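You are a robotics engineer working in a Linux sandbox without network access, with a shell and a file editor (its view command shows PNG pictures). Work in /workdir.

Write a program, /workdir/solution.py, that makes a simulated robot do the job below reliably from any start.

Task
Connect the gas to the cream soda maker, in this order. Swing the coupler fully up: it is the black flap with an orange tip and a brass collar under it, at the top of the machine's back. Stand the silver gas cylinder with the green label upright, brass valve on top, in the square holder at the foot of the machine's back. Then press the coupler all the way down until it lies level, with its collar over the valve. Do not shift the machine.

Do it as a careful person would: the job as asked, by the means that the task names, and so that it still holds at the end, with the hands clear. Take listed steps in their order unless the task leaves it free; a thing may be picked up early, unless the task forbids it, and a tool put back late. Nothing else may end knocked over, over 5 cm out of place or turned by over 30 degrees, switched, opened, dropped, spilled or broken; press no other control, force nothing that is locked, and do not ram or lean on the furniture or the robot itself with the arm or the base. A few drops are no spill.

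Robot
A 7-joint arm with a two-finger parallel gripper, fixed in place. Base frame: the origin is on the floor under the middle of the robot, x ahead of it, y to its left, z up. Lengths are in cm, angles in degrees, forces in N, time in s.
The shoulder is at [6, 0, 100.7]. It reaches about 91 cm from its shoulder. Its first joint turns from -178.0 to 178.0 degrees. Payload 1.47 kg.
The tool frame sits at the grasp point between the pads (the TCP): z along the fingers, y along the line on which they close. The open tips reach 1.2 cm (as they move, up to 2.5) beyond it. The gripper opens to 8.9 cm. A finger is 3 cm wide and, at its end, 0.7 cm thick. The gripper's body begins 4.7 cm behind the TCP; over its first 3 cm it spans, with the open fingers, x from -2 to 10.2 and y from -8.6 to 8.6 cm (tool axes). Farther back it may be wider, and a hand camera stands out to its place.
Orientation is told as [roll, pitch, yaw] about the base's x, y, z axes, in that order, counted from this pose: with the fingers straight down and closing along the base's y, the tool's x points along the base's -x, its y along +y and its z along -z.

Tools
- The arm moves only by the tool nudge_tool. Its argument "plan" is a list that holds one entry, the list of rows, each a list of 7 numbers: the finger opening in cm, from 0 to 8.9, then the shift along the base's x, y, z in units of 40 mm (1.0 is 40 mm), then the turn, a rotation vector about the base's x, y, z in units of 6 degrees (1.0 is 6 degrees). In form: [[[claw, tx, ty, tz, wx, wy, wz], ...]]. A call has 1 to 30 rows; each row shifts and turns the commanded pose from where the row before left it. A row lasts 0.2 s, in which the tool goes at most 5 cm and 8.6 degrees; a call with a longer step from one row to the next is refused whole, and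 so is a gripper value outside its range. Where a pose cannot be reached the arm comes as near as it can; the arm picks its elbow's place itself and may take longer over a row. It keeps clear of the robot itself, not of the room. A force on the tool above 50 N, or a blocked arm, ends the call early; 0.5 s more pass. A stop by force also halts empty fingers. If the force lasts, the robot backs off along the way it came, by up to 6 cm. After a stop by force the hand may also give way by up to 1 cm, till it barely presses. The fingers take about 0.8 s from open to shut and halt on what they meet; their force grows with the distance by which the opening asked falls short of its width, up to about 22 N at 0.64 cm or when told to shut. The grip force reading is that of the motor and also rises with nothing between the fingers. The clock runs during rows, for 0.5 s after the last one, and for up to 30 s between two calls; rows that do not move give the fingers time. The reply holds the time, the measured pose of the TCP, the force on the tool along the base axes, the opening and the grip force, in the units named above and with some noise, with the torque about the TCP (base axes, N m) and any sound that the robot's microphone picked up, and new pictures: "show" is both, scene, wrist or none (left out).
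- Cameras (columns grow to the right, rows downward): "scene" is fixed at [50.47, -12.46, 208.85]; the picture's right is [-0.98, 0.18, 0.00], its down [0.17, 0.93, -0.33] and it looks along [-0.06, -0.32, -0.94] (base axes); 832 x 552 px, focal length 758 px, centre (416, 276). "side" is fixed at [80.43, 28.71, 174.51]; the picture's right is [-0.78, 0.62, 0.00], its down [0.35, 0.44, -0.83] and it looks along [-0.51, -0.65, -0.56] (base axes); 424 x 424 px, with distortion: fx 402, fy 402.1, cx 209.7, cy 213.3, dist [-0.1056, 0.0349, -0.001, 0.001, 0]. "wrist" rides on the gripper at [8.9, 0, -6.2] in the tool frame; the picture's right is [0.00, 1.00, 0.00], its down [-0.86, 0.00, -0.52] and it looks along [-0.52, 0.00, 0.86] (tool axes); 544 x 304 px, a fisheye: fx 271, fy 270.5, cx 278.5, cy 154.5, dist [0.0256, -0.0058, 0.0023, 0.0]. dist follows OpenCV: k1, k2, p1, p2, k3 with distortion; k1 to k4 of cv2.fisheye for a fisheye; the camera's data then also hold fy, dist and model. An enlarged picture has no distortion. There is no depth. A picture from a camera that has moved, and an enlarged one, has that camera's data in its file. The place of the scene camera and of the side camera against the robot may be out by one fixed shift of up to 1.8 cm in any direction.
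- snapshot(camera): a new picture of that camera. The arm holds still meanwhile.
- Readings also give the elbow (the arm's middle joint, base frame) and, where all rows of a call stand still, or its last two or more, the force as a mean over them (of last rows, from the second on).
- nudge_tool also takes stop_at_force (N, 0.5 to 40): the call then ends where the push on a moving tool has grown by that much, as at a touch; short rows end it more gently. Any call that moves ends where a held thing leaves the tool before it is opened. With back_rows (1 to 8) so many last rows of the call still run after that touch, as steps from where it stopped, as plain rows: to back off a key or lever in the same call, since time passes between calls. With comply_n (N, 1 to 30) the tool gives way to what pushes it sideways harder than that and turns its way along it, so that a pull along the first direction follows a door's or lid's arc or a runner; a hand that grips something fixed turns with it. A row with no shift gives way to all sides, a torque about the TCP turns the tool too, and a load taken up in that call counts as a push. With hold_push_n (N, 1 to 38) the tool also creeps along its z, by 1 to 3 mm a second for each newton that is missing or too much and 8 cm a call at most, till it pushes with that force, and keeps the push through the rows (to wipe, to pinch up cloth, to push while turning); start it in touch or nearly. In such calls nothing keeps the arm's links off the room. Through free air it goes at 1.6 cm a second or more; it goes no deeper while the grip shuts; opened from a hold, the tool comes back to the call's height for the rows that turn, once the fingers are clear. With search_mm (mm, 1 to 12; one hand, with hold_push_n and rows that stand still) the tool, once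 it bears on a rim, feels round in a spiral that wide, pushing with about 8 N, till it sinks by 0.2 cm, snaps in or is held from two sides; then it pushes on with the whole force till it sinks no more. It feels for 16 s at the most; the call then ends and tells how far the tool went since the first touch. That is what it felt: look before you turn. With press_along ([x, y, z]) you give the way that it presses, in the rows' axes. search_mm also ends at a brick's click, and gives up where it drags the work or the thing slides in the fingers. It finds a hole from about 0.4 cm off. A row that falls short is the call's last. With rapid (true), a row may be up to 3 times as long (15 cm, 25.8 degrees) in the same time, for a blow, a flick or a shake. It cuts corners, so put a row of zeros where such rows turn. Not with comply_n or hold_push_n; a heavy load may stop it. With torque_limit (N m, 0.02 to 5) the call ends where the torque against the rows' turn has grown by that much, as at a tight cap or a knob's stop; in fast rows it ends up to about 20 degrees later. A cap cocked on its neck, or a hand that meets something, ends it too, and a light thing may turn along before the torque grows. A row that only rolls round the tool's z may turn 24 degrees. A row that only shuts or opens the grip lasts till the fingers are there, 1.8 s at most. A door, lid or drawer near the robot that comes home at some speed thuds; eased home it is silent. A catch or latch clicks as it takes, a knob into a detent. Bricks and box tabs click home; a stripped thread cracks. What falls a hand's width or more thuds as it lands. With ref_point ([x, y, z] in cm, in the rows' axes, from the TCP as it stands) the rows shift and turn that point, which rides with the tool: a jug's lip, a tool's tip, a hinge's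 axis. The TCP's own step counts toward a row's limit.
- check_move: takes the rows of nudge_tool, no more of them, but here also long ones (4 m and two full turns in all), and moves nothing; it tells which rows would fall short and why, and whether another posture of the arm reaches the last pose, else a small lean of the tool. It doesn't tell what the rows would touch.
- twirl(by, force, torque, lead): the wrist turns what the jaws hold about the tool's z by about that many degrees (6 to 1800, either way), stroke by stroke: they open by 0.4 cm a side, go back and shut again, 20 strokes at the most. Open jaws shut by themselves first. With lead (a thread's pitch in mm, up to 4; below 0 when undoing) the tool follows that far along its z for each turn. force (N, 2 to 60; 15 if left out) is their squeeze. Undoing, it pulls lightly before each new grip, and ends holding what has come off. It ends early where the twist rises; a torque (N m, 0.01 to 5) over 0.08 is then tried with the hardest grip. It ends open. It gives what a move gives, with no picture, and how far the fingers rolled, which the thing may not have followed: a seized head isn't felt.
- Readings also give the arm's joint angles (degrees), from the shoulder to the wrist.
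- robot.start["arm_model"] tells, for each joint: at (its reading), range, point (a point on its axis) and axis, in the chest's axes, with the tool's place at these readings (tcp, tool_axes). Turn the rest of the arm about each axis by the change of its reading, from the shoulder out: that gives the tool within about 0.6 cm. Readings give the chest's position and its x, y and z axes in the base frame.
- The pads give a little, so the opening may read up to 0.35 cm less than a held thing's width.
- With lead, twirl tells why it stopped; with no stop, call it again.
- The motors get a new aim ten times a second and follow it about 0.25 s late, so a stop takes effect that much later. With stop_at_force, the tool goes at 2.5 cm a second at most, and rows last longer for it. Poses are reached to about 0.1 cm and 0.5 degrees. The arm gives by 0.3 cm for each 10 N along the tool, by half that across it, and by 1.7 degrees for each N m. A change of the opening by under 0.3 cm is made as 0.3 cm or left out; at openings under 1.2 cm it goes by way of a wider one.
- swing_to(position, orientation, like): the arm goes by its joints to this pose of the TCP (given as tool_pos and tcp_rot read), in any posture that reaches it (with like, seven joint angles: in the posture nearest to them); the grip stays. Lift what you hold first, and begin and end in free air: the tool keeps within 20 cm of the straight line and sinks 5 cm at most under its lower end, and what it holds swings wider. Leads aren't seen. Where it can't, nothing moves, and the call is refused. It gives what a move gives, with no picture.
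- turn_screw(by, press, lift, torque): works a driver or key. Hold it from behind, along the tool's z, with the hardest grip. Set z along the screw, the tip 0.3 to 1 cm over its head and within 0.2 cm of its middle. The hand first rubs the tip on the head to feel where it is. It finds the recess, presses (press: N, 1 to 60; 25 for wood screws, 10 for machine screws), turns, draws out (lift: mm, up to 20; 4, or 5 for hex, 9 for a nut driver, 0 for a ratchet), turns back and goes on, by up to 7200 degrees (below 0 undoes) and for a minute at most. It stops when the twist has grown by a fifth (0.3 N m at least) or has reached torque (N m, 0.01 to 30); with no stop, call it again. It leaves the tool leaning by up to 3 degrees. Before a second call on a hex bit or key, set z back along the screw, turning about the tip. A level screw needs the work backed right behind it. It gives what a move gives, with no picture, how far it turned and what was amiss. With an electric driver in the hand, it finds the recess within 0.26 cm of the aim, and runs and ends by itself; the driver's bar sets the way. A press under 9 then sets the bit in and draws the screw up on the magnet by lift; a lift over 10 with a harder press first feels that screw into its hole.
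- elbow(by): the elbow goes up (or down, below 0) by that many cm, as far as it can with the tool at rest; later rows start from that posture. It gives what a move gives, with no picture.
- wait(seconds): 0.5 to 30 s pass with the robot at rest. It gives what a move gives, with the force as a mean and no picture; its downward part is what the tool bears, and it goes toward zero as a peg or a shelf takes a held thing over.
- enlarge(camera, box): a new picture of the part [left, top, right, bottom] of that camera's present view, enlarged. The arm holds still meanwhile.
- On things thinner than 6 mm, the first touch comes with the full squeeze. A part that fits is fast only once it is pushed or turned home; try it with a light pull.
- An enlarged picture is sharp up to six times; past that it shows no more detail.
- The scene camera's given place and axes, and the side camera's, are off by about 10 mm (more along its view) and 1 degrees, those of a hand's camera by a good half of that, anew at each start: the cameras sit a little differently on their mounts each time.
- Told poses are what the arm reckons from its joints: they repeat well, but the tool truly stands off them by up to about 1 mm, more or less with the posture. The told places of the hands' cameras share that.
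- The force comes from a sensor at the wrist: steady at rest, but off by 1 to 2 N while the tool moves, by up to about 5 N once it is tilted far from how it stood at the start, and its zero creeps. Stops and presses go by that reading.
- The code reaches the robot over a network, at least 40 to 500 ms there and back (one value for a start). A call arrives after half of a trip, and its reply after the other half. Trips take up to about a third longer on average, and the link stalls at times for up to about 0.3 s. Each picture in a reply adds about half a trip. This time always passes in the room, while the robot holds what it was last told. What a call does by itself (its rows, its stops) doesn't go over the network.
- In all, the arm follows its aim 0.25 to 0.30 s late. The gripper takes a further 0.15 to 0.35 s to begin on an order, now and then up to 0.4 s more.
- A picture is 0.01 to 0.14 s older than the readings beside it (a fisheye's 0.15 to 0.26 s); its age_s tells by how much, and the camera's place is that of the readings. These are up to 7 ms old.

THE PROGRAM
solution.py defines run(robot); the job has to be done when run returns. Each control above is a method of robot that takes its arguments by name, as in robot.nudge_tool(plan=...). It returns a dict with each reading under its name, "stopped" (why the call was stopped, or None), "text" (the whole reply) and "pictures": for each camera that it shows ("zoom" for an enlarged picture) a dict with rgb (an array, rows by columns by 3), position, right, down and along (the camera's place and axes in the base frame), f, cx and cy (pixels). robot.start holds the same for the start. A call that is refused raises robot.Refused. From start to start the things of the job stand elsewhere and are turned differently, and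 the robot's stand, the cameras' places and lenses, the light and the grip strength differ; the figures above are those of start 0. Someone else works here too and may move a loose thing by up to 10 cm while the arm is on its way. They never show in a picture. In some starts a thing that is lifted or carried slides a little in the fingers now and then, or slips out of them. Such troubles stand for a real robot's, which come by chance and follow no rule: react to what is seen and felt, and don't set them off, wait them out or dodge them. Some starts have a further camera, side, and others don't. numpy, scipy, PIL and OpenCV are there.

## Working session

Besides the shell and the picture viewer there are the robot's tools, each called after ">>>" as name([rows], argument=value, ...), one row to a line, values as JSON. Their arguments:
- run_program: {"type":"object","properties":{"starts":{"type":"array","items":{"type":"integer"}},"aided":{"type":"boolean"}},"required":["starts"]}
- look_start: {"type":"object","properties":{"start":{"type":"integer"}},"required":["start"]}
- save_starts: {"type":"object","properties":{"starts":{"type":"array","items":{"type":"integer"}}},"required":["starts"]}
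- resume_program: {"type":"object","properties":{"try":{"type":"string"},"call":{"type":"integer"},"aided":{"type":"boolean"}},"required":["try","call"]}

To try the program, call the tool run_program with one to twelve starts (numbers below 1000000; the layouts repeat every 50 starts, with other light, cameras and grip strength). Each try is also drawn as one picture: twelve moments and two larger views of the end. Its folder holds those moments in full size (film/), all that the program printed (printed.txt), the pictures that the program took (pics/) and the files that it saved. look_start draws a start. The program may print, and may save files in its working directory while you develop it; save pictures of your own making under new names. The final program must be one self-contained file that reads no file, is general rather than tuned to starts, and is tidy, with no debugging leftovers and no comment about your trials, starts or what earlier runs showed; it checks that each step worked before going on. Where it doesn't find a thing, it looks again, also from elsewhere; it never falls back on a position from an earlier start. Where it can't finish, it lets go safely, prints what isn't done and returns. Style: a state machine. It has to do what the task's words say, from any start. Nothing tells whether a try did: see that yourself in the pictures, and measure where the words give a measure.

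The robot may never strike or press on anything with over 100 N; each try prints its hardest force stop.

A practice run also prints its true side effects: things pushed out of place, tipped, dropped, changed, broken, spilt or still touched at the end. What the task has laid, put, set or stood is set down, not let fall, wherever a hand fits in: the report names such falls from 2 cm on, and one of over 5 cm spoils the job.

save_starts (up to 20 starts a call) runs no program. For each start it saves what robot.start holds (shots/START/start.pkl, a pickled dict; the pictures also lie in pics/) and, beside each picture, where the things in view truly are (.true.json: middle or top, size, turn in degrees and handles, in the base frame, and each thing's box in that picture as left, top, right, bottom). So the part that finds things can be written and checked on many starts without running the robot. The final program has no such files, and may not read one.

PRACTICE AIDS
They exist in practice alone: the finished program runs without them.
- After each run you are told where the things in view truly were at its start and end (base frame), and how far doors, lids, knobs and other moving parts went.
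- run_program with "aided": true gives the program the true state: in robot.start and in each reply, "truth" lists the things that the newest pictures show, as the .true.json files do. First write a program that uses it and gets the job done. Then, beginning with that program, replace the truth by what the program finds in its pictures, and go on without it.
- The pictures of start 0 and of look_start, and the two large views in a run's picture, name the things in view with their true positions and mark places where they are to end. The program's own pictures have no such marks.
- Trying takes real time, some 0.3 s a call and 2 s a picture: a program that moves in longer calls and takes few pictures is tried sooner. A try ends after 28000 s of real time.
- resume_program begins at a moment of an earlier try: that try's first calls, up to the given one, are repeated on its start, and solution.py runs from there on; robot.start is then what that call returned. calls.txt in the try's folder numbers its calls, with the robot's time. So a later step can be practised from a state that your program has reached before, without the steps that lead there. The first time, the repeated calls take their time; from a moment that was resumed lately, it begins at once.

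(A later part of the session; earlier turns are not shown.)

```bash
cd /workdir/dev; cat build.sh; wc -l src/*.py; cat src/e_job.py
```

```text
#!/bin/sh
cd /workdir/dev; cat src/*.py > sol.py; cat sol.py dbg.py > ../solution.py; [ -n "$1" ] && echo "HOOK.update($1)" >> ../solution.py; python -c "import ast;ast.parse(open('/workdir/solution.py').read())"
  126 src/a_geometry.py
  251 src/b_shapes.py
  352 src/c_arm.py
  387 src/d_vision.py
  565 src/e_job.py
 1681 total
# ------------------------------------------------------------------------------------------------
# Poses and routes, in the machine frame
# ------------------------------------------------------------------------------------------------

# Places of the cylinder's foot: its seat, and the way in over the holder's rim from the side.
SEAT = np.array([0, 0.1, HOLDER_FLOOR])
OVER_SEAT = SEAT + (HOLDER_RIM + 3 - HOLDER_FLOOR) * Z
BESIDE_HOLDER = np.array([-14.5, 1.2, 0])
WAY_IN = (BESIDE_HOLDER + OVER_SEAT[2] * Z, OVER_SEAT + 1.1 * Y, OVER_SEAT)
NEAR_RIM, CARRY_HEIGHT = -9.5, 3.5
WAY_UP = np.linspace(BESIDE_HOLDER + CARRY_HEIGHT * Z, WAY_IN[0], 5)

# Headings of the fingers: anywhere, in the holder (clear of the column), and at the coupler.
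ANY_HEADINGS = range(-130, 71, 10)
SEAT_HEADINGS = (-72, -81, -90, -100)
PUSH_HEADINGS = (-15, -3, 9)

# Stops on the way to a grip, as distances behind it and above it.
SIDE_APPROACH = ((12, 20), (10, 11), (8, 4), (4, 1.5), (0, 0))
SEAT_APPROACH = ((7, 10), (6, 0), (0, 0))
TOP_APPROACH = ((9, 0), (5.5, 0), (0, 0))

# Open places to stand the cylinder on if it has fallen over.
STANDING_PLACES = np.array([(-17, -5, 0), (-23, -12, 0)])

# Places for the hand camera, with the rolls to choose from, and what it looks at from there.
SURVEY_TARGET = (0, -5, 21)
SURVEY_STOPS = ((((-33, 8, 44), (-32, -4, 44)), (165, -165)),
                (((-22, 16, 48), (-27, 0, 48), (-25, -14, 48)), (85, -85)),
                (((-25, -12, 52), (-16, 19, 52)), (0,)))
VANTAGES = (((-32, 8, 54), (-26, 6, 0)), ((-30, -12, 55), (-20, -22, 0)),
            ((-18, 20, 55), (-10, 20, 0)), ((-16, -8, 62), (8, -12, 0)))


def viewpoint(place, target, roll=0.0):
    """The tool pose that puts the hand camera at a place, looking at a target."""
    line = unit(np.subtract(target, place))
    axes = aim(heading_of(line), tilt_of(line) - 90, roll) @ turn(Y, 31)
    return Pose(place - axes @ HAND_CAMERA, axes)


def pusher(angle, radius, heading):
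    """The tool pose with the shut fingertips at a polar place about the coupler's hinge."""
    return Pose(HINGE + turn(X, angle) @ [0.6, radius, 0], aim(heading, 8)).backed(2.5)


def lifting_arc(coupler_angle):
    """Polar places that bring the fingertips under the coupler's tip and nearly to its stop."""
    angles = (*np.arange(min(coupler_angle - 16, 88), 99, 6), 99)
    return [(angle, np.interp(angle, (0, 45), (10.8, 11.2))) for angle in angles]


def hold_at(height, dip, roll=0.0):
    """The cylinder in the tool frame when it is gripped at a height, the fingers dipped."""
    return Cylinder([0.4, 0, -height]).placed(Pose(np.zeros(3), aim(0, dip, roll)).inverse())


SIDE_HOLD = hold_at(17, 15)
BALANCED_HOLDS = [hold_at(13.5, dip, roll) for dip, roll in ((5, 0), (5, 180), (20, 180))]
DRAGGING_HOLDS = [hold_at(height, dip, roll) for height in (4, 9, 13.5, 18, 21)
                  for dip, roll in ((0, 0), (-20, 0), (0, 180), (20, 180))]


def gripping(hold, cylinder, direction):
    """The tool pose that has the cylinder in a hold, with the fingers coming along a direction."""
    axes = basis(cylinder.axis, direction) @ basis(hold.axis, Z).T
    return Pose(cylinder.foot - axes @ hold.foot, axes)


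def holding(hold, foot, heading):
    """The tool pose that holds the cylinder upright with its foot at a place."""
    return gripping(hold, Cylinder(foot), turn(Z, heading) @ X)


def approach(grip, stops):
    return [grip.backed(back).shifted(up * Z) for back, up in stops]


def room_beside_machine(feet):
    return PLATE.distance(feet * [1, 1, 0] + Z) - RADIUS


def carry_route(start):
    """Places for the foot on a low way round the machine to beside the holder."""
    start, lane = start * [1, 1, 0], BESIDE_HOLDER[0]
    front, back = PLATE.low[1] - 7, PLATE.high[1] + 7
    for corners in ([], [(lane, front)], [(lane, back)], [(start[0], front), (lane, front)],
                    [(start[0], back), (lane, back)], [(lane, start[1])]):
        places = [start, *((x, y, 0) for x, y in corners), BESIDE_HOLDER]
        low = [Pose(place + CARRY_HEIGHT * Z) for place in places]
        room = room_beside_machine(np.array([pose.p for pose in subdivide(low, 1.0, 1.0)]))
        if room.min() > min(room[0] - 0.3, 3.0):
            return [pose.p for pose in subdivide(low, 3.0, 1.0)]
    raise Setback("there is no way round the machine from where the cylinder stands")


# ------------------------------------------------------------------------------------------------
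# The job, as a state machine
# ------------------------------------------------------------------------------------------------

class State(Enum):
    """Each state is handled by the method of Job that bears its name."""

    LOCATE = auto()
    SURVEY = auto()
    ASSESS = auto()
    LOOK_AROUND = auto()
    LIFT_COUPLER = auto()
    STAND_UP = auto()
    DRAG_OUT = auto()
    PICK_UP = auto()
    CARRY = auto()
    CROSS_RIM = auto()
    REGRIP = auto()
    SET_IN = auto()
    PRESS_COUPLER = auto()
    RECOVER = auto()
    FINISH = auto()


class Job:
    """Does the job; ASSESS looks at what each step has achieved and picks the next one."""

    MOST_VISITS = {State.ASSESS: 30, State.RECOVER: 12, State.LOOK_AROUND: 10, State.LOCATE: 10,
                   State.PICK_UP: 8, State.SET_IN: 8}
    UP_FROM, LEVEL_BELOW = COUPLER_OPEN - 2.5, 1.5
    CENTRED_WITHIN, RELEASED = 0.7, 7.7

    def __init__(self, robot):
        self.robot, self.arm = robot, Arm(robot)
        self.eyes = Eyes(robot, self.arm)
        self.visits = Counter()
        self.machine = self.first_seen = None
        self.cylinder = None      # where it rests, while that is known
        self.hold = None          # the cylinder in the tool frame, while it is held
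        self.route = []           # the arm's options at each stage of the carry
        self.aim_off = np.zeros(3)
        self.was_up = self.seated = self.connected = False
        self.presses = 0

    def run(self):
        state = State.LOCATE
        while state is not State.FINISH:
            self.visits[state] += 1
            if self.visits[state] > self.MOST_VISITS.get(state, 5):
                break
            try:
                state = getattr(self, state.name.lower())()
            except (Setback, self.robot.Refused) as setback:
                print(f"Setback in {state.name}: {setback}")
                state = State.RECOVER
        self.finish()

    # The states

    def locate(self):
        """Finds the machine, and if it can the cylinder, from afar."""
        self.machine = self.cylinder = None
        for camera in (*self.eyes.fixed, "wrist"):
            view, = self.eyes.look(camera)
            self.machine = find_machine(view)
            if self.machine:
                self.cylinder = find_cylinder([view], self.machine)
                return State.SURVEY
        return State.LOOK_AROUND

    def survey(self):
        """Pictures the machine with the hand camera at several rolls, to fix it and the cameras."""
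        pictures = []
        self.rise()
        for places, rolls in SURVEY_STOPS:
            self.go_to_any([self.machine.frame @ viewpoint(place, SURVEY_TARGET, roll)
                            for place in places for roll in rolls])
            pictures += map(self.eyes.take, ["wrist"] if pictures else self.eyes.boxes)
        self.go_beside(lifting_arc(COUPLER_SHUT))
        pictures += map(self.eyes.take, self.eyes.boxes)
        self.machine = self.first_seen = self.eyes.calibrate(pictures, self.machine, self.loose())
        return State.ASSESS

    def assess(self):
        """Sees how the machine, the coupler and the cylinder stand, and picks the next step."""
        views = self.eyes.look()
        machine = track_body(views, self.machine, self.loose())
        machine = machine and track_coupler(views, machine, self.loose())
        if machine is None:
            return State.LOOK_AROUND
        self.machine = machine
        is_up = machine.angle > self.UP_FROM
        self.was_up |= is_up
        self.cylinder = self.in_holder(views) if self.was_up else None
        if self.cylinder and is_up and self.visits[State.REGRIP] < 2:
            self.seated &= norm(machine.frame.into(self.cylinder.foot)[:2]) < self.CENTRED_WITHIN
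        if self.cylinder and self.seated:
            self.connected = self.presses > 0 and machine.angle < self.LEVEL_BELOW
            if self.connected:
                return State.FINISH
            if self.presses < 2:
                return State.PRESS_COUPLER
            self.seated = False
        if self.cylinder:
            return State.REGRIP if is_up else State.LIFT_COUPLER
        self.cylinder = find_cylinder(views, machine)
        if self.cylinder is None and self.was_up:
            return State.LOOK_AROUND
        self.seated = False
        if not is_up:
            return State.LIFT_COUPLER
        return State.STAND_UP if self.cylinder.lies else State.PICK_UP

    def look_around(self):
        """Takes the hand camera to the next vantage, which also uncovers what the arm hid."""
        count = self.visits[State.LOOK_AROUND] - 1
        if self.machine:
            frame, (place, target) = self.machine.frame, VANTAGES[count % len(VANTAGES)]
        else:
            bearing = (0, 45, -45, 90, -90)[count % 5]
            frame = Pose(self.arm.kinematics.shoulder * [1, 1, 0], turn(Z, bearing))
            place, target = (35, 0, TABLE_HEIGHT + 65), (62, 0, TABLE_HEIGHT + 20)
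        self.rise()
        self.go_to_any([frame @ viewpoint(place, target, roll) for roll in (0, 45, -45, 90, -90)])
        return State.ASSESS if self.first_seen else State.LOCATE

    def lift_coupler(self):
        """Swings the coupler up with the fingertips under its tip, and eases it onto its stop."""
        arm = self.arm
        arm.set_fingers(0)
        arc = self.go_beside(lifting_arc(self.machine.angle))
        self.check_machine()
        at_stop, off = (self.machine.frame @ pusher(angle, 11.2, self.heading())
                        for angle in (104, 96))
        arm.move(arc[:1], 5, stop_at_force=6)
        arm.move(arc[1:], 4)
        arm.line([at_stop], 1, stop_at_force=3)
        arm.move([off], 4)
        self.withdraw()
        return State.ASSESS

    def stand_up(self):
        """Takes a lying cylinder by its middle from above and stands it beside the machine."""
        arm, frame = self.arm, self.machine.frame
        if not self.take_lying(BALANCED_HOLDS, 8 * Z):
            return State.DRAG_OUT
        self.lift(8)
        planner = self.near_planner(2 * RADIUS)
        ways_down = ([frame @ holding(self.hold, place + up * Z, heading) for up in (8, 0)]
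                     for place in STANDING_PLACES for heading in ANY_HEADINGS)
        arm.travel(self.planner(), either(onward(planner.along(way)) for way in ways_down))
        self.put_down()
        return State.ASSESS

    def drag_out(self):
        """Drags a lying cylinder into the open by any part of it that the hand can get at."""
        arm, frame = self.arm, self.machine.frame
        way = STANDING_PLACES[0] - frame.into(self.cylinder.at(LENGTH / 2)) * [1, 1, 0]
        drag = frame.R @ (11 * (-X if way[0] < -4 else unit(way)))
        if not self.take_lying(DRAGGING_HOLDS, drag):
            raise Setback("the hand cannot get at the fallen cylinder")
        arm.move([arm.commanded.shifted(0.6 * Z)], 3)
        arm.line([arm.commanded.shifted(drag)], 2.5, stop_at_force=9)
        arm.line([arm.commanded.shifted(-3 * Z)], 1.5, stop_at_force=3)
        self.let_go()
        return State.ASSESS

    def pick_up(self):
        """Grips the standing cylinder from a side that lets the arm go on to the holder."""
        arm, frame = self.arm, self.machine.frame
        foot = frame.into(self.cylinder.foot)
        arm.set_fingers(WIDE_OPEN)
        self.route = self.plan_carry(foot)
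        lifted, planner = onward(sum(self.route, [])), self.near_planner(WIDE_OPEN)
        outward, goals = heading_of(foot - frame.into(arm.kinematics.shoulder)), []
        for heading in ANY_HEADINGS:
            stops = approach(frame @ holding(SIDE_HOLD, foot, heading), SIDE_APPROACH)
            goals.append(onward([*planner.along(stops), lifted], abs(wrap(heading - outward))))
        arm.travel(self.planner(), either(goals))
        self.take(SIDE_HOLD, SIDE_APPROACH)
        self.lift(CARRY_HEIGHT)
        return State.CARRY

    def carry(self):
        """Brings the cylinder low round the machine, and up beside the holder."""
        low, rising = self.route
        self.arm.follow(self.planner(), [*low, onward(rising)])
        self.check_hold()
        self.check_machine()
        self.arm.follow(self.planner(), rising[1:])
        return State.CROSS_RIM

    def cross_rim(self):
        """Takes the cylinder in over the holder's rim, and starts afresh if anything is felt."""
        self.check_hold()
        across = max(self.foot()[0], NEAR_RIM)
        self.arm.move([self.carrying([across, *WAY_IN[0][1:]])], 6)
        if self.arm.line([self.carrying(foot) for foot in WAY_IN[1:]], 2.5, stop_at_force=5):
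            return State.SET_IN
        return State.CROSS_RIM

    def regrip(self):
        """Lifts a cylinder that is in the holder but was not set down well there."""
        arm, frame = self.arm, self.machine.frame
        arm.set_fingers(self.RELEASED)
        planner, foot = self.near_planner(), frame.into(self.cylinder.foot)
        ways_in = (approach(frame @ holding(SIDE_HOLD, foot, heading), SEAT_APPROACH)
                   for heading in SEAT_HEADINGS[1:])
        arm.travel(self.planner(), either(onward(planner.along(way)) for way in ways_in))
        self.take(SIDE_HOLD, SEAT_APPROACH)
        self.lift(1.5)
        return State.SET_IN

    def set_in(self):
        """Lowers the cylinder until the holder's floor bears it, and lets go."""
        arm, frame = self.arm, self.machine.frame
        over_seat = self.carrying(SEAT * [1, 1, 0] + self.aim_off + self.foot()[2] * Z)
        if norm(over_seat.p - arm.commanded.p) > 0.1:
            arm.move([over_seat], 3)
        hanging = arm.torque
        self.lower(HOLDER_FLOOR)
        lowered_to = self.foot()[2]
        self.check_hold()
        if self.foot()[2] > HOLDER_RIM - 4:
            toward_rim = np.cross(Z, arm.torque - hanging) @ frame.R
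            self.aim_off -= 0.6 * unit(toward_rim)
            arm.move([arm.commanded.shifted(2 * Z)], 4)
            return State.SET_IN
        self.seated, self.presses = lowered_to - self.foot()[2] < 1.8, 0
        self.let_go()
        return State.ASSESS

    def press_coupler(self):
        """Swings the coupler down with the fingertips behind its tip, then presses it home."""
        arm = self.arm
        arm.set_fingers(0)
        angles = np.linspace(max(self.machine.angle + 25, 28), 22, 20)
        arc = self.go_beside([(angle, 10.2) for angle in angles])
        self.check_machine()
        arm.move(arc[:1], 5, stop_at_force=6)
        arm.move(arc[1:], 4)
        arm.line([arc[-1].shifted(-5.5 * Z)], 1.2, stop_at_force=(22, 40)[self.presses])
        self.presses += 1
        arm.move([arc[-1]], 5)
        self.withdraw()
        return State.ASSESS

    def recover(self):
        """Frees the hand after a setback, so that the job can be taken up again."""
        self.arm.unlucky.append(self.arm.set_out_from)
        self.clear_hand()
        return State.ASSESS if self.first_seen else State.LOCATE

    def finish(self):
        """Lets go safely if the job is not complete, and tells what is left."""
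        if self.connected:
            shifted = norm(self.machine.frame.p - self.first_seen.frame.p)
            print(f"Done: the gas is connected; the machine is {shifted:.1f} cm from where it was.")
            return
        try:
            self.clear_hand()
        except (Setback, self.robot.Refused) as setback:
            print(f"The hand could not be cleared: {setback}")
        steps = {"swinging the coupler up": self.was_up,
                 "standing the cylinder in the holder": self.seated,
                 "pressing the coupler home": False}
        print("Not done: " + "; ".join(step for step, done in steps.items() if not done) + ".")

    # Looking

    def loose(self):
        """The cylinder as an obstacle, if its place is known."""
        if self.hold:
            return [self.hold.placed(self.arm.pose).balls()]
        return [self.cylinder.balls()] if self.cylinder else []

    def heading(self):
        """The heading of the fingers in the machine frame."""
        return heading_of(self.arm.commanded.R[:, 2] @ self.machine.frame.R)

    def foot(self):
        """The held cylinder's foot in the machine frame."""
        return self.machine.frame.into(self.arm.commanded.out(self.hold.foot))

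    def in_holder(self, views):
        """The cylinder, if it stands upright in the holder."""
        seat = self.machine.frame.out(SEAT)
        found = confirm_cylinder(views, self.machine, Cylinder(seat), 1.0)
        return found if found and np.abs(self.machine.frame.into(found.foot)).max() < 2.1 else None

    def check_machine(self):
        """Makes sure that the machine has not been moved since the next move was planned."""
        if track_body(self.eyes.look(), self.machine, self.loose()) is not self.machine:
            raise Setback("the machine does not show where it was")

    def check_grip(self):
        if abs(self.arm.opening - 2 * RADIUS) > 0.5:
            raise Setback("the cylinder is not in the fingers")

    def holds_well(self):
        """Takes account of how far the cylinder has slid in the fingers; False if it is too far."""
        slide = measure_slide(*self.eyes.look("wrist"), self.arm.pose, SIDE_HOLD)
        if slide is None:
            return False
        down, outward = slide
        foot = SIDE_HOLD.at(-down) + outward * np.cross(SIDE_HOLD.axis, Y)
        self.hold = Cylinder(foot, SIDE_HOLD.axis)
        return down < 4.5 and abs(outward) < 0.8

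    def check_hold(self):
        if not self.holds_well():
            raise Setback("the cylinder has slid out of its place in the fingers")
        self.check_grip()

    # Planning

    def planner(self):
        """Plans free ways; they stay high while something stands at an unknown place."""
        hand = HAND + fingers(self.arm.opening)
        if self.hold:
            return Planner(self.arm.kinematics, [self.machine], hand + self.hold.balls())
        obstacles = [self.machine, *self.loose()] if self.machine else []
        return Planner(self.arm.kinematics, obstacles, hand, 22 if self.cylinder else 38)

    def near_planner(self, opening=None):
        """Plans ways to and with the cylinder; without an opening the fingers may touch things."""
        hand = HAND + fingers(opening) if opening else HAND
        return Planner(self.arm.kinematics, [self.machine], hand)

    def plan_carry(self, start):
        """The arm's options at each stage from where the cylinder stands into its seat."""
        frame, planner = self.machine.frame, self.near_planner(2 * RADIUS)
        low, rising = ([planner.among([frame @ holding(SIDE_HOLD, foot, h) for h in ANY_HEADINGS])
                        for foot in feet] for feet in (carry_route(start), WAY_UP))
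        ways_in = ([frame @ holding(SIDE_HOLD, foot, heading) for foot in (*WAY_IN, SEAT)]
                   for heading in SEAT_HEADINGS)
        last = either(onward(self.near_planner().along(way)) for way in ways_in)
        turns_on_the_spot = 4
        return (low[:1] * turns_on_the_spot + low,
                rising + rising[-1:] * turns_on_the_spot + [last])

    def carrying(self, foot):
        """The pose that holds the cylinder upright at a place, at the present heading."""
        return self.machine.frame @ holding(self.hold, foot, self.heading())

    # Moving

    def go_to_any(self, poses):
        planner = self.planner()
        self.arm.travel(planner, planner.among(poses))

    def go_beside(self, places):
        """Goes to the side of the first polar place, and gives the poses through all of them."""
        frame, planner = self.machine.frame, self.near_planner()

        def arc(heading):
            return [frame @ pusher(angle, radius, heading) for angle, radius in places]

        if self.cylinder is None:
            self.rise()
        ways = ([poses[0].backed(12), *poses] for poses in map(arc, PUSH_HEADINGS))
        self.arm.travel(self.planner(), either(onward(planner.along(way)) for way in ways))
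        return arc(self.heading())

    def go_while_clear(self, corners):
        """Goes straight through the corners while the hand's body is clear and in easy reach."""
        arm = self.arm
        planner = Planner(arm.kinematics, [self.machine] if self.machine else [], HAND)
        needed = min(planner.hand_gap(arm.commanded), 2.0) - 0.3

        def clear(pose):
            elbow_bends = arm.kinematics.postures(pose)[:, 3]
            return planner.hand_gap(pose) > needed and np.any(elbow_bends > 30)

        steps = subdivide([arm.commanded, *corners], 1.5, 3.0)[1:]
        arm.line(list(itertools.takewhile(clear, steps)), 8)

    def rise(self):
        """Lifts the hand above the height of the cylinder."""
        pose = self.arm.commanded
        if pose.p[2] < TABLE_HEIGHT + 39:
            self.go_while_clear([pose.shifted((TABLE_HEIGHT + 40 - pose.p[2]) * Z)])

    def withdraw(self, stops=((6, 0), (12, 3))):
        self.go_while_clear(approach(self.arm.commanded, stops))

    def take(self, hold, stops):
        """Closes in on the cylinder, looking anew at each stop, and grips it."""
        arm = self.arm
        for count, stop in enumerate(stops[1:]):
            needed = 0.4 if count == 0 or self.cylinder.lies else 0.55
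            views = self.eyes.look("wrist")
            self.cylinder = confirm_cylinder(views, self.machine, self.cylinder, 1.0, needed)
            if self.cylinder is None:
                raise Setback("the cylinder is no longer where it was")
            arm.move(approach(gripping(hold, self.cylinder, arm.commanded.R[:, 2]), [stop]), 5)
        self.cylinder, self.hold = None, hold
        arm.set_fingers(0)
        self.check_grip()

    def take_lying(self, holds, next_shift):
        """Grips the lying cylinder in one of the holds; False if the arm can take none of them."""
        arm, cylinder, planner = self.arm, self.cylinder, self.near_planner(WIDE_OPEN)
        ways, goals = [], []
        for hold, roll in itertools.product(holds, (0, -12, 12)):
            grip = gripping(hold, cylinder, turn(cylinder.axis, roll) @ -Z)
            stops = approach(grip, TOP_APPROACH)
            ways.append((hold, stops[0]))
            goals.append(onward(planner.along([*stops, grip.shifted(next_shift)]), 3 * abs(roll)))
        if len(either(goals).cost) == 0:
            return False
        arm.set_fingers(WIDE_OPEN)
        arm.travel(self.planner(), either(goals))
        self.take(next(hold for hold, above in ways if arm.is_at(above)), TOP_APPROACH)
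        return True

    def lift(self, height):
        arm = self.arm
        unloaded = arm.force[2]
        arm.move([arm.commanded.shifted(height * Z)], 5)
        self.check_grip()
        if unloaded - arm.force[2] < 4:
            raise Setback("the cylinder did not come up with the hand")

    def lower(self, floor):
        """Lowers the held cylinder until something bears it; a stop above the floor is tried again."""
        arm = self.arm
        goal = arm.commanded.shifted((floor - 2 - self.foot()[2]) * Z)
        for _ in range(6):
            before = self.foot()[2]
            if arm.line([goal], 2.5, stop_at_force=4):
                raise Setback("nothing bears the cylinder")
            if arm.opening < 1:
                raise Setback("the cylinder slipped out of the fingers")
            if self.foot()[2] < floor + 0.6 or self.foot()[2] > before - 0.6:
                return
        raise Setback("the cylinder does not go down freely")

    def let_go(self):
        self.cylinder, self.hold = self.hold.placed(self.arm.pose), None
        self.arm.set_fingers(self.RELEASED)
        self.withdraw(SEAT_APPROACH[1::-1])

    def put_down(self):
        """Sets the held cylinder down, in the holder or else clear of the machine, and lets go."""
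        foot = self.foot()
        sunk = foot[2] < HOLDER_RIM - 1 or self.arm.opening < 2 * RADIUS - 0.5
        if room_beside_machine(foot) < 0 and not (sunk and norm(foot[:2]) < 2.5):
            self.arm.move([self.carrying([*foot[:2], max(foot[2], OVER_SEAT[2])])], 4)
            self.arm.move([self.carrying(WAY_IN[0])], 2.5, stop_at_force=6)
        self.lower(0.0)
        self.let_go()

    def clear_hand(self):
        """Puts down whatever is still in the fingers, and draws the hand back."""
        self.arm.settle()
        if self.hold and 1 < self.arm.opening < 2 * RADIUS + 0.5:
            if np.allclose(self.hold.axis, SIDE_HOLD.axis):
                self.holds_well()
            self.put_down()
            return
        if self.hold:
            self.hold = None
            self.arm.set_fingers(self.RELEASED)
        self.withdraw()


def run(robot):
    Job(robot).run()
```

```bash
cd /workdir/dev; cat src/d_vision.py
```

```text
# ------------------------------------------------------------------------------------------------
# Pictures, and fitting outlines to them
# ------------------------------------------------------------------------------------------------

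class Picture:
    """A pinhole picture, the axes of what carries its camera, and the robot's parts that block it."""

    def __init__(self, camera, data, carrier, blockers):
        self.camera, self.carrier, self.blockers = camera, carrier, blockers
        axes = np.column_stack([data["right"], data["down"], data["along"]])
        self.told = Pose(data["position"], Rotation.from_matrix(axes).as_matrix())
        self.focal, self.centre = data["f"], np.array([data["cx"], data["cy"]])
        rgb = data["rgb"].astype(np.float32) + 10
        self.size = np.array(rgb.shape[1::-1])
        self.levels = cv2.GaussianBlur(np.sqrt(rgb), (0, 0), 0.7)
        red, green, blue = cv2.split(2 * np.log(self.levels))
        tints = np.dstack([red - green, green - blue, green])
        self.tints = tints - np.median(tints, (0, 1))

    def grain(self, blur):
        """How strongly, and which way, edges run near each pixel (as a doubled angle)."""
        gx, gy = (cv2.Sobel(self.levels, -1, *order, scale=1 / 8) for order in ((1, 0), (0, 1)))
        field = np.dstack([dot(gx, gx) - dot(gy, gy), 2 * dot(gx, gy)])
        field /= (norm(field) + 0.08)[..., None]
        return cv2.GaussianBlur(field, (0, 0), blur) * blur


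class View:
    """A picture seen from its camera's true place: the told one, corrected by the mount's error."""

    FAINTEST_EDGE = 0.25

    def __init__(self, picture, mount):
        self.picture = picture
        self.eye = picture.told.p + picture.carrier @ mount[:3]
        self.pose = Pose(self.eye, turn(picture.carrier @ mount[3:]) @ picture.told.R)

    def project(self, points):
        local = self.pose.into(points)
        return local[..., :2] / np.maximum(local[..., 2:], 0.1) * self.picture.focal + self.picture.centre

    def cast(self, mask, height, spacing):
        """Points at a height, about `spacing` apart, that are seen in the masked pixels."""
        pixels = np.argwhere(mask)[:, ::-1] - self.picture.centre
        rays = np.insert(pixels / self.picture.focal, 2, 1, axis=1) @ self.pose.R.T
        depth = (height - self.eye[2]) / np.minimum(rays[:, 2], -1e-6)
        points = (self.eye + rays * depth[:, None])[(depth > 0) & (depth < 200)]
        cells = np.unique(np.round(points / spacing), axis=0) * spacing
        return cells * [1, 1, 0] + height * Z

    def sees(self, points, screens):
        pixels = self.project(points)
        inside = ((pixels > 4) & (pixels < self.picture.size - 5)).all(-1)
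        hidden = [screen.hides(self.eye, points) for screen in (self.picture.blockers, *screens)]
        return inside & ~np.any(hidden, 0)

    def sample(self, image, points):
        pixels = np.clip(np.round(self.project(points)), 0, self.picture.size - 1).astype(int)
        return image[pixels[..., 1], pixels[..., 0]]

    def scale(self, points):
        """Pixels to the cm among these points."""
        return self.picture.focal / max(np.median(self.pose.into(points)[..., 2]), 2.0)

    def normals(self, edges):
        pixels = self.project(edges.points)
        normals = unit(self.project(edges.points + 0.02 * edges.along) - pixels)[..., ::-1] * [1, -1]
        outward = dot(self.project(edges.points + 0.02 * edges.across) - pixels, normals)
        return normals * np.where(outward < 0, -1, 1)[..., None]

    def agreement(self, edges, shown, blur, shifts=np.zeros(3)):
        """How well the outline lies along edges of the picture, give or take `blur` cm."""
        field = self.picture.grain(np.clip(blur * self.scale(edges.points), 1.0, 12.0))
        nx, ny = np.moveaxis(self.normals(edges), -1, 0)
        found = self.sample(field, edges.points + shifts[..., None, :])
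        along = found[..., 0] * (nx * nx - ny * ny) + found[..., 1] * 2 * nx * ny
        return np.sum(np.minimum(along, 1.0) * shown, -1) / (np.sum(shown, -1) + 8)

    def match(self, edges, screens, reach, span=0.0):
        """Finds an edge within `reach` cm across each sample of the outline that shows.

        With a span, the whole outline is first slid that far to where it agrees best.
        """
        index = np.flatnonzero(edges.shown & self.sees(edges.points, screens))
        if len(index) == 0:
            return Match(index, np.zeros((0, 2)), np.zeros((0, 2)), 1.0, 0)
        edges = edges.picked(index)
        if span:
            shifts = grid(*[np.linspace(-span, span, 13)] * 3)
            scores = self.agreement(edges, edges.shown, span / 12, shifts)
            edges = edges.placed(Pose(shifts[scores.argmax()]))
        reach = np.clip(reach * self.scale(edges.points), 2.5, 40.0)
        pixels, normals = self.project(edges.points), self.normals(edges)
        offsets = np.arange(-reach, reach + 0.1, 0.25)
        across = pixels[:, None] + offsets[:, None] * normals[:, None]
        along = normals[:, None, ::-1] * [1, -1]
        profile = np.mean([cv2.remap(self.picture.levels, (across + step * along).astype(np.float32), None,
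                                     cv2.INTER_CUBIC, borderMode=cv2.BORDER_REPLICATE)
                           for step in (-3, -1.5, 0, 1.5, 3)], 0)
        slope, offsets = profile[:, 4:] - profile[:, :-4], offsets[2:-2]
        strength = norm(slope) * (slope.sum(-1) * edges.sign[:, None] >= 0)
        best = (strength * np.exp(-0.5 * (offsets / reach) ** 2)).argmax(1)
        found = strength[np.arange(len(best)), best] > self.FAINTEST_EDGE
        found &= (best > 0) & (best < len(offsets) - 1)
        pixels = pixels + offsets[best, None] * normals
        return Match(index[found], pixels[found], normals[found], reach, len(index))


Match = namedtuple("Match", "index pixels normals reach shown")
Fit = namedtuple("Fit", "state shares")

# How far from an outline its edges are sought, in each round of a fit.
COARSE = (1.5, 1.2, 1.0, 0.8, 0.6, 0.4, 0.3, 0.3)
FINE = (0.8, 0.6, 0.4, 0.3, 0.2, 0.15, 0.15)


def fit(scene, guess, spread, reaches, span=0.0):
    """Adjusts a state until the outlines that go with it lie on edges of the pictures.

    scene(state) lists (view, outline, things that may hide it), and `spread` is how far the guess
    may be off. Gives the state, and the share of each outline that met an edge.
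    """
    state = guess = np.array(guess, float)
    prior = np.diag(np.asarray(spread, float) ** -2)
    for round_, reach in enumerate(reaches):
        matches = [view.match(edges, screens, reach, span * (round_ == 0))
                   for view, edges, screens in scene(state)]

        def misfits(trial):
            return np.concatenate([dot(view.project(edges.points[m.index]) - m.pixels, m.normals)
                                   for (view, edges, _), m in zip(scene(trial), matches)])

        width = np.concatenate([np.full(len(m.index), m.reach) for m in matches])
        misfit, left = misfits(state), 0 * width
        slopes = np.column_stack([(misfits(state + step) - misfit) / 1e-3
                                  for step in 1e-3 * np.eye(len(state))])
        for _ in range(10):
            weighted = slopes.T / (1 + (4 * left / width) ** 2) / (width / 2) ** 2
            stiffness = weighted @ slopes + prior
            change = -np.linalg.solve(stiffness, weighted @ misfit + prior @ (state - guess))
            left = misfit + slopes @ change
        state = state + change
    met = np.split(np.abs(left) < 0.4 * width, np.cumsum([len(m.index) for m in matches])[:-1])
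    shares = np.array([np.sum(hits) / (m.shown + 5) for hits, m in zip(met, matches)])
    return Fit(state, shares)


def spot_machine(view):
    """The placings at which a view from above best shows an orange tip, dark flap and pale head."""
    tints = view.picture.tints
    tip_top = np.array([0, 3.5, 35.8])
    tips = view.cast(tints[..., 0] > 0.15, TABLE_HEIGHT + tip_top[2], 0.6)
    if len(tips) == 0:
        return []
    patches = (grid((-1.5, 0, 1.5), (2.7, 3.5, 4.3), [35.8]),
               grid((-1.5, 1.5), np.linspace(-6.5, 1.6, 6), [36.1]),
               grid((-4, -2.8, 2.8, 4), (-15.5, -11, -6), [34.9]))
    yaws, scores = np.arange(-180, 180, 3), []
    for yaw in yaws:
        tip, flap, head = (view.sample(tints, tips[:, None] + (patch - tip_top) @ turn(Z, yaw).T).mean(1)
                           for patch in patches)
        marks = (tip[:, 0] - head[:, 0], head[:, 2] - flap[:, 2], 0.1 - head[:, 1], 0.1 - flap[:, 1])
        scores.append(np.prod(np.maximum(marks, 0), 0))
    scores, found = np.array(scores), []
    while len(found) < 12 and scores.max() > 0:
        row, column = np.unravel_index(scores.argmax(), scores.shape)
        yaw, tip = yaws[row], tips[column]
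        found.append(Machine([*tip - turn(Z, yaw) @ tip_top, yaw, COUPLER_SHUT]))
        scores[np.ix_(np.abs(wrap(yaws - yaw)) < 30, norm(tips - tip) < 6)] = 0
    return found


def brass_on_grey(view, feet, axes):
    """For each placing of the cylinder, how clearly a yellow valve on a grey cone shows."""
    feet, axes = feet[:, None], axes[:, None]
    toward = unit(view.eye - feet - VALVE_MIDDLE * axes)
    side = unit(np.cross(axes, toward))
    near = np.cross(side, axes)
    spots = grid((-0.55, 0.55), (-0.55, 0.55))
    valve = feet + VALVE_MIDDLE * axes + spots[:, :1] * side + spots[:, 1:] * np.cross(side, toward)
    arc = np.linspace(-1.2, 1.2, 5)[:, None]
    cone = feet + 25.0 * axes + 2.25 * (near * np.cos(arc) + side * np.sin(arc))
    (valve_red, valve_yellow, _), (cone_red, cone_yellow, _) = (
        view.sample(view.picture.tints, points).mean(1).T for points in (valve, cone))
    marks = ((valve_yellow - cone_yellow) / 0.7, (valve_yellow + 0.1) / 0.4, (0.25 - cone_yellow) / 0.35,
             (0.45 - np.abs(valve_red)) / 0.25, (0.5 - np.abs(cone_red)) / 0.25)
    return np.prod(np.clip(marks, 0, 1), 0)


def spot_cylinder(views, machine, lying):
    """The likeliest placings of the cylinder, standing or lying on the table."""
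    spacing, headings = (0.8, np.arange(0, 360, 6)) if lying else (0.4, None)
    directions = turn(Z, headings) @ X if lying else Z[None]
    height = machine.frame.p[2] + (RADIUS if lying else VALVE_MIDDLE)
    valves = np.vstack([view.cast(view.picture.tints[..., 1] > 0.3, height, spacing) for view in views])
    valves = valves[(norm(valves - machine.frame.p) < 85) & (machine.distance(valves) > 0.5)]
    if len(valves) == 0:
        return []
    axes = np.tile(directions, (len(valves), 1))
    feet = np.repeat(valves, len(directions), 0) - VALVE_MIDDLE * axes
    colour = sum(brass_on_grey(view, feet, axes) * view.sees(feet + VALVE_MIDDLE * axes, [machine])
                 for view in views)
    best = np.argsort(-colour)[:3000]
    feet, axes, scores = feet[best], axes[best], colour[best]
    for view in views:
        edges = CYLINDER.outline(view.eye, feet, axes)
        scores += 2 * view.agreement(edges, edges.shown & view.sees(edges.points, []), 0.25)
    found = []
    while len(found) < 3 and scores.max() > 0.3:
        found.append(Cylinder(feet[scores.argmax()], axes[scores.argmax()]))
        scores[norm(feet - found[-1].foot) < 3] = 0
    return found


def shift(direction):
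    return np.r_[direction, 0, 0, 0]


def spin(axis):
    return np.r_[0, 0, 0, axis]


def displaced(cylinder, pivot, move):
    """The cylinder after a move: a shift, and a turn about the pivot, as six numbers."""
    return cylinder.placed(Pose(pivot + move[:3], turn(move[3:])) @ Pose(-pivot))


def find_machine(view):
    """The machine with its coupler down, to within the camera's own error, or None."""

    def scene(state):
        machine = Machine([*state[:4], COUPLER_SHUT])
        return [(View(view.picture, spin(state[4:])), machine.outline(view.eye), [machine])]

    for guess in spot_machine(view):
        result = fit(scene, [*guess.state[:4], 0, 0, 0], [3, 3, 1, 8, 1, 1, 1], COARSE)
        if result.shares[0] > 0.6:
            return Machine([*result.state[:2], TABLE_HEIGHT, result.state[3], COUPLER_SHUT])
    return None


def track_body(views, machine, others):
    """The machine where it stands now, or None if it does not show."""

    def placed(state):
        return Machine([*state[:2], machine.state[2], state[2], machine.angle])

    def scene(state):
        trial = placed(state)
        return [(view, trial.body_outline(view.eye), [trial, *others]) for view in views]

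    known = machine.state[[0, 1, 3]]
    for spread, reaches, span in (((0.5, 0.5, 1), FINE, 0.0), ((5, 5, 8), COARSE + FINE, 10.0)):
        result = fit(scene, known, spread, reaches, span)
        if result.shares.max() > 0.6:
            moved = (np.abs(result.state - known) > (0.4, 0.4, 1.5)).any()
            return placed(result.state) if moved else machine
    return None


def track_coupler(views, machine, others):
    """The machine with its coupler's present angle, or None if the coupler does not show."""

    def scene(state):
        trial = machine.with_angle(state[0])
        return [(view, trial.coupler_outline(view.eye), [trial, *others]) for view in views]

    angles, scores = np.arange(COUPLER_SHUT, COUPLER_OPEN + 1, 2.0), 0.0
    for view, trials in zip(views, zip(*(scene([angle]) for angle in angles))):
        shown = [edges.shown & view.sees(edges.points, screens) for _, edges, screens in trials]
        edges = Edges.stack([edges for _, edges, _ in trials])
        scores = scores + view.agreement(edges, np.array(shown), 0.15)
    result = fit(scene, [angles[scores.argmax()]], [5], FINE[2:])
    return machine.with_angle(result.state[0]) if result.shares.max() > 0.45 else None


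def evidence(view, cylinder, share, screens):
    """How well one view bears out the cylinder, from 0 to 1; None if it shows too little of it."""
    edges = cylinder.outline(view.eye)
    shown = edges.shown & view.sees(edges.points, screens)
    if shown.sum() < 20:
        return None
    marks, colour = [share, view.agreement(edges, shown, 0.15)], 1.0
    if view.sees(np.array([cylinder.at(NECK), cylinder.at(LENGTH)]), screens).all():
        top = dot(edges.points - cylinder.foot, cylinder.axis) > SHOULDER - 0.5
        marks.append(view.agreement(edges, shown & top, 0.15))
        colour = brass_on_grey(view, cylinder.foot[None], cylinder.axis[None])[0]
    return np.mean(marks) * min(colour + 0.4, 1.0)


def confirm_cylinder(views, machine, guess, span=0.0, needed=0.4):
    """The cylinder near a guess, resting as the guess does; None if it does not show there."""
    freedoms = [shift(2 * X), shift(2 * Y)]
    if guess.lies:
        freedoms += [spin(8 * Z), shift(0.7 * Z), spin(3 * np.cross(Z, guess.axis))]

    def placed(state):
        return displaced(guess, guess.at(20), state @ freedoms)

    def scene(state):
        return [(view, placed(state).outline(view.eye), [machine]) for view in views]

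    result = fit(scene, np.zeros(len(freedoms)), np.ones(len(freedoms)), FINE, span)
    found = placed(result.state)
    scores = [evidence(view, found, share, [machine]) for view, share in zip(views, result.shares)]
    scores = [score for score in scores if score is not None]
    return found if scores and (max(scores) + np.mean(scores)) / 2 > needed else None


def find_cylinder(views, machine):
    """The cylinder, standing or lying anywhere near the machine, or None."""
    for lying in (False, True):
        for guess in spot_cylinder(views, machine, lying):
            found = confirm_cylinder(views, machine, guess)
            if found:
                return found
    return None


def measure_slide(view, tool, hold):
    """How far the held cylinder has slid down and outward from a hold; None if it does not show."""
    freedoms = np.array([shift(-hold.axis), shift(np.cross(hold.axis, Y)), shift(Y), spin(Y)])

    def scene(state):
        cylinder = displaced(hold, np.zeros(3), state @ freedoms).placed(tool)
        return [(view, cylinder.outline(view.eye), [])]

    results = []
    for slides in np.split(np.arange(-0.4, 9.5, 0.2), 5):
        states = grid(slides, np.arange(-0.8, 1.7, 0.2), (-0.15, 0, 0.15), [0])
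        feet = tool.out(hold.foot + states @ freedoms[:, :3])
        edges = CYLINDER.outline(view.eye, feet, tool.R @ hold.axis)
        scores = view.agreement(edges, edges.shown & view.sees(edges.points, []), 0.3)
        results.append(fit(scene, states[scores.argmax()], [0.5, 0.3, 0.15, 1.5], FINE[:4]))
    best = max(results, key=lambda result: result.shares[0])
    return best.state[:2] if best.shares[0] > 0.45 else None


class Eyes:
    """Takes pictures, and knows by how much each camera sits off its told place."""

    HAND_BOX = [110, 0, 450, 304]

    def __init__(self, robot, arm):
        self.robot, self.arm = robot, arm
        self.boxes = {camera: [0, 0, *picture["rgb"].shape[1::-1]]
                      for camera, picture in robot.start["pictures"].items()}
        self.boxes["wrist"] = self.HAND_BOX
        self.fixed = [camera for camera in self.boxes if camera != "wrist"]
        self.mounts = {camera: np.zeros(6) for camera in self.boxes}

    def take(self, camera):
        arm = self.arm
        data = self.robot.enlarge(camera=camera, box=self.boxes[camera])["pictures"]["zoom"]
        blockers = fingers(arm.opening).placed(arm.pose) + MAST
        if camera == "wrist":
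            return Picture(camera, data, arm.pose.R, blockers + PALM.placed(arm.pose))
        links = link_centres(arm.kinematics.forward(arm.joints[None])[2])[0]
        blockers += HAND.placed(arm.pose) + Balls(np.insert(links, 3, LINK_RADIUS, axis=1))
        return Picture(camera, data, np.eye(3), blockers)

    def look(self, *cameras):
        return [View(self.take(camera), self.mounts[camera]) for camera in cameras or self.boxes]

    def calibrate(self, pictures, guess, others):
        """Fits the machine and every camera's mount together, and gives the machine."""
        cameras = list(self.boxes)

        def mounts(state):
            return dict(zip(cameras, state[5:].reshape(-1, 6)))

        def scene(state):
            machine = Machine(state[:5])
            views = [View(picture, mounts(state)[picture.camera]) for picture in pictures]
            return [(view, machine.outline(view.eye), [machine, *others]) for view in views]

        spread = [3, 3, 0.5, 2, 1]
        for camera in cameras:
            spread += [0.7] * 6 if camera == "wrist" else [1.5] * 3 + [1.0] * 3
        result = fit(scene, np.r_[guess.state, np.zeros(6 * len(cameras))], spread, FINE, span=4.0)
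        close = np.array([picture.camera == "wrist" for picture in pictures])
        if np.sum(result.shares[close] > 0.55) < 3:
            raise Setback("the hand camera's pictures do not agree on the machine")
        self.mounts = mounts(result.state)
        return Machine(result.state[:5])
```

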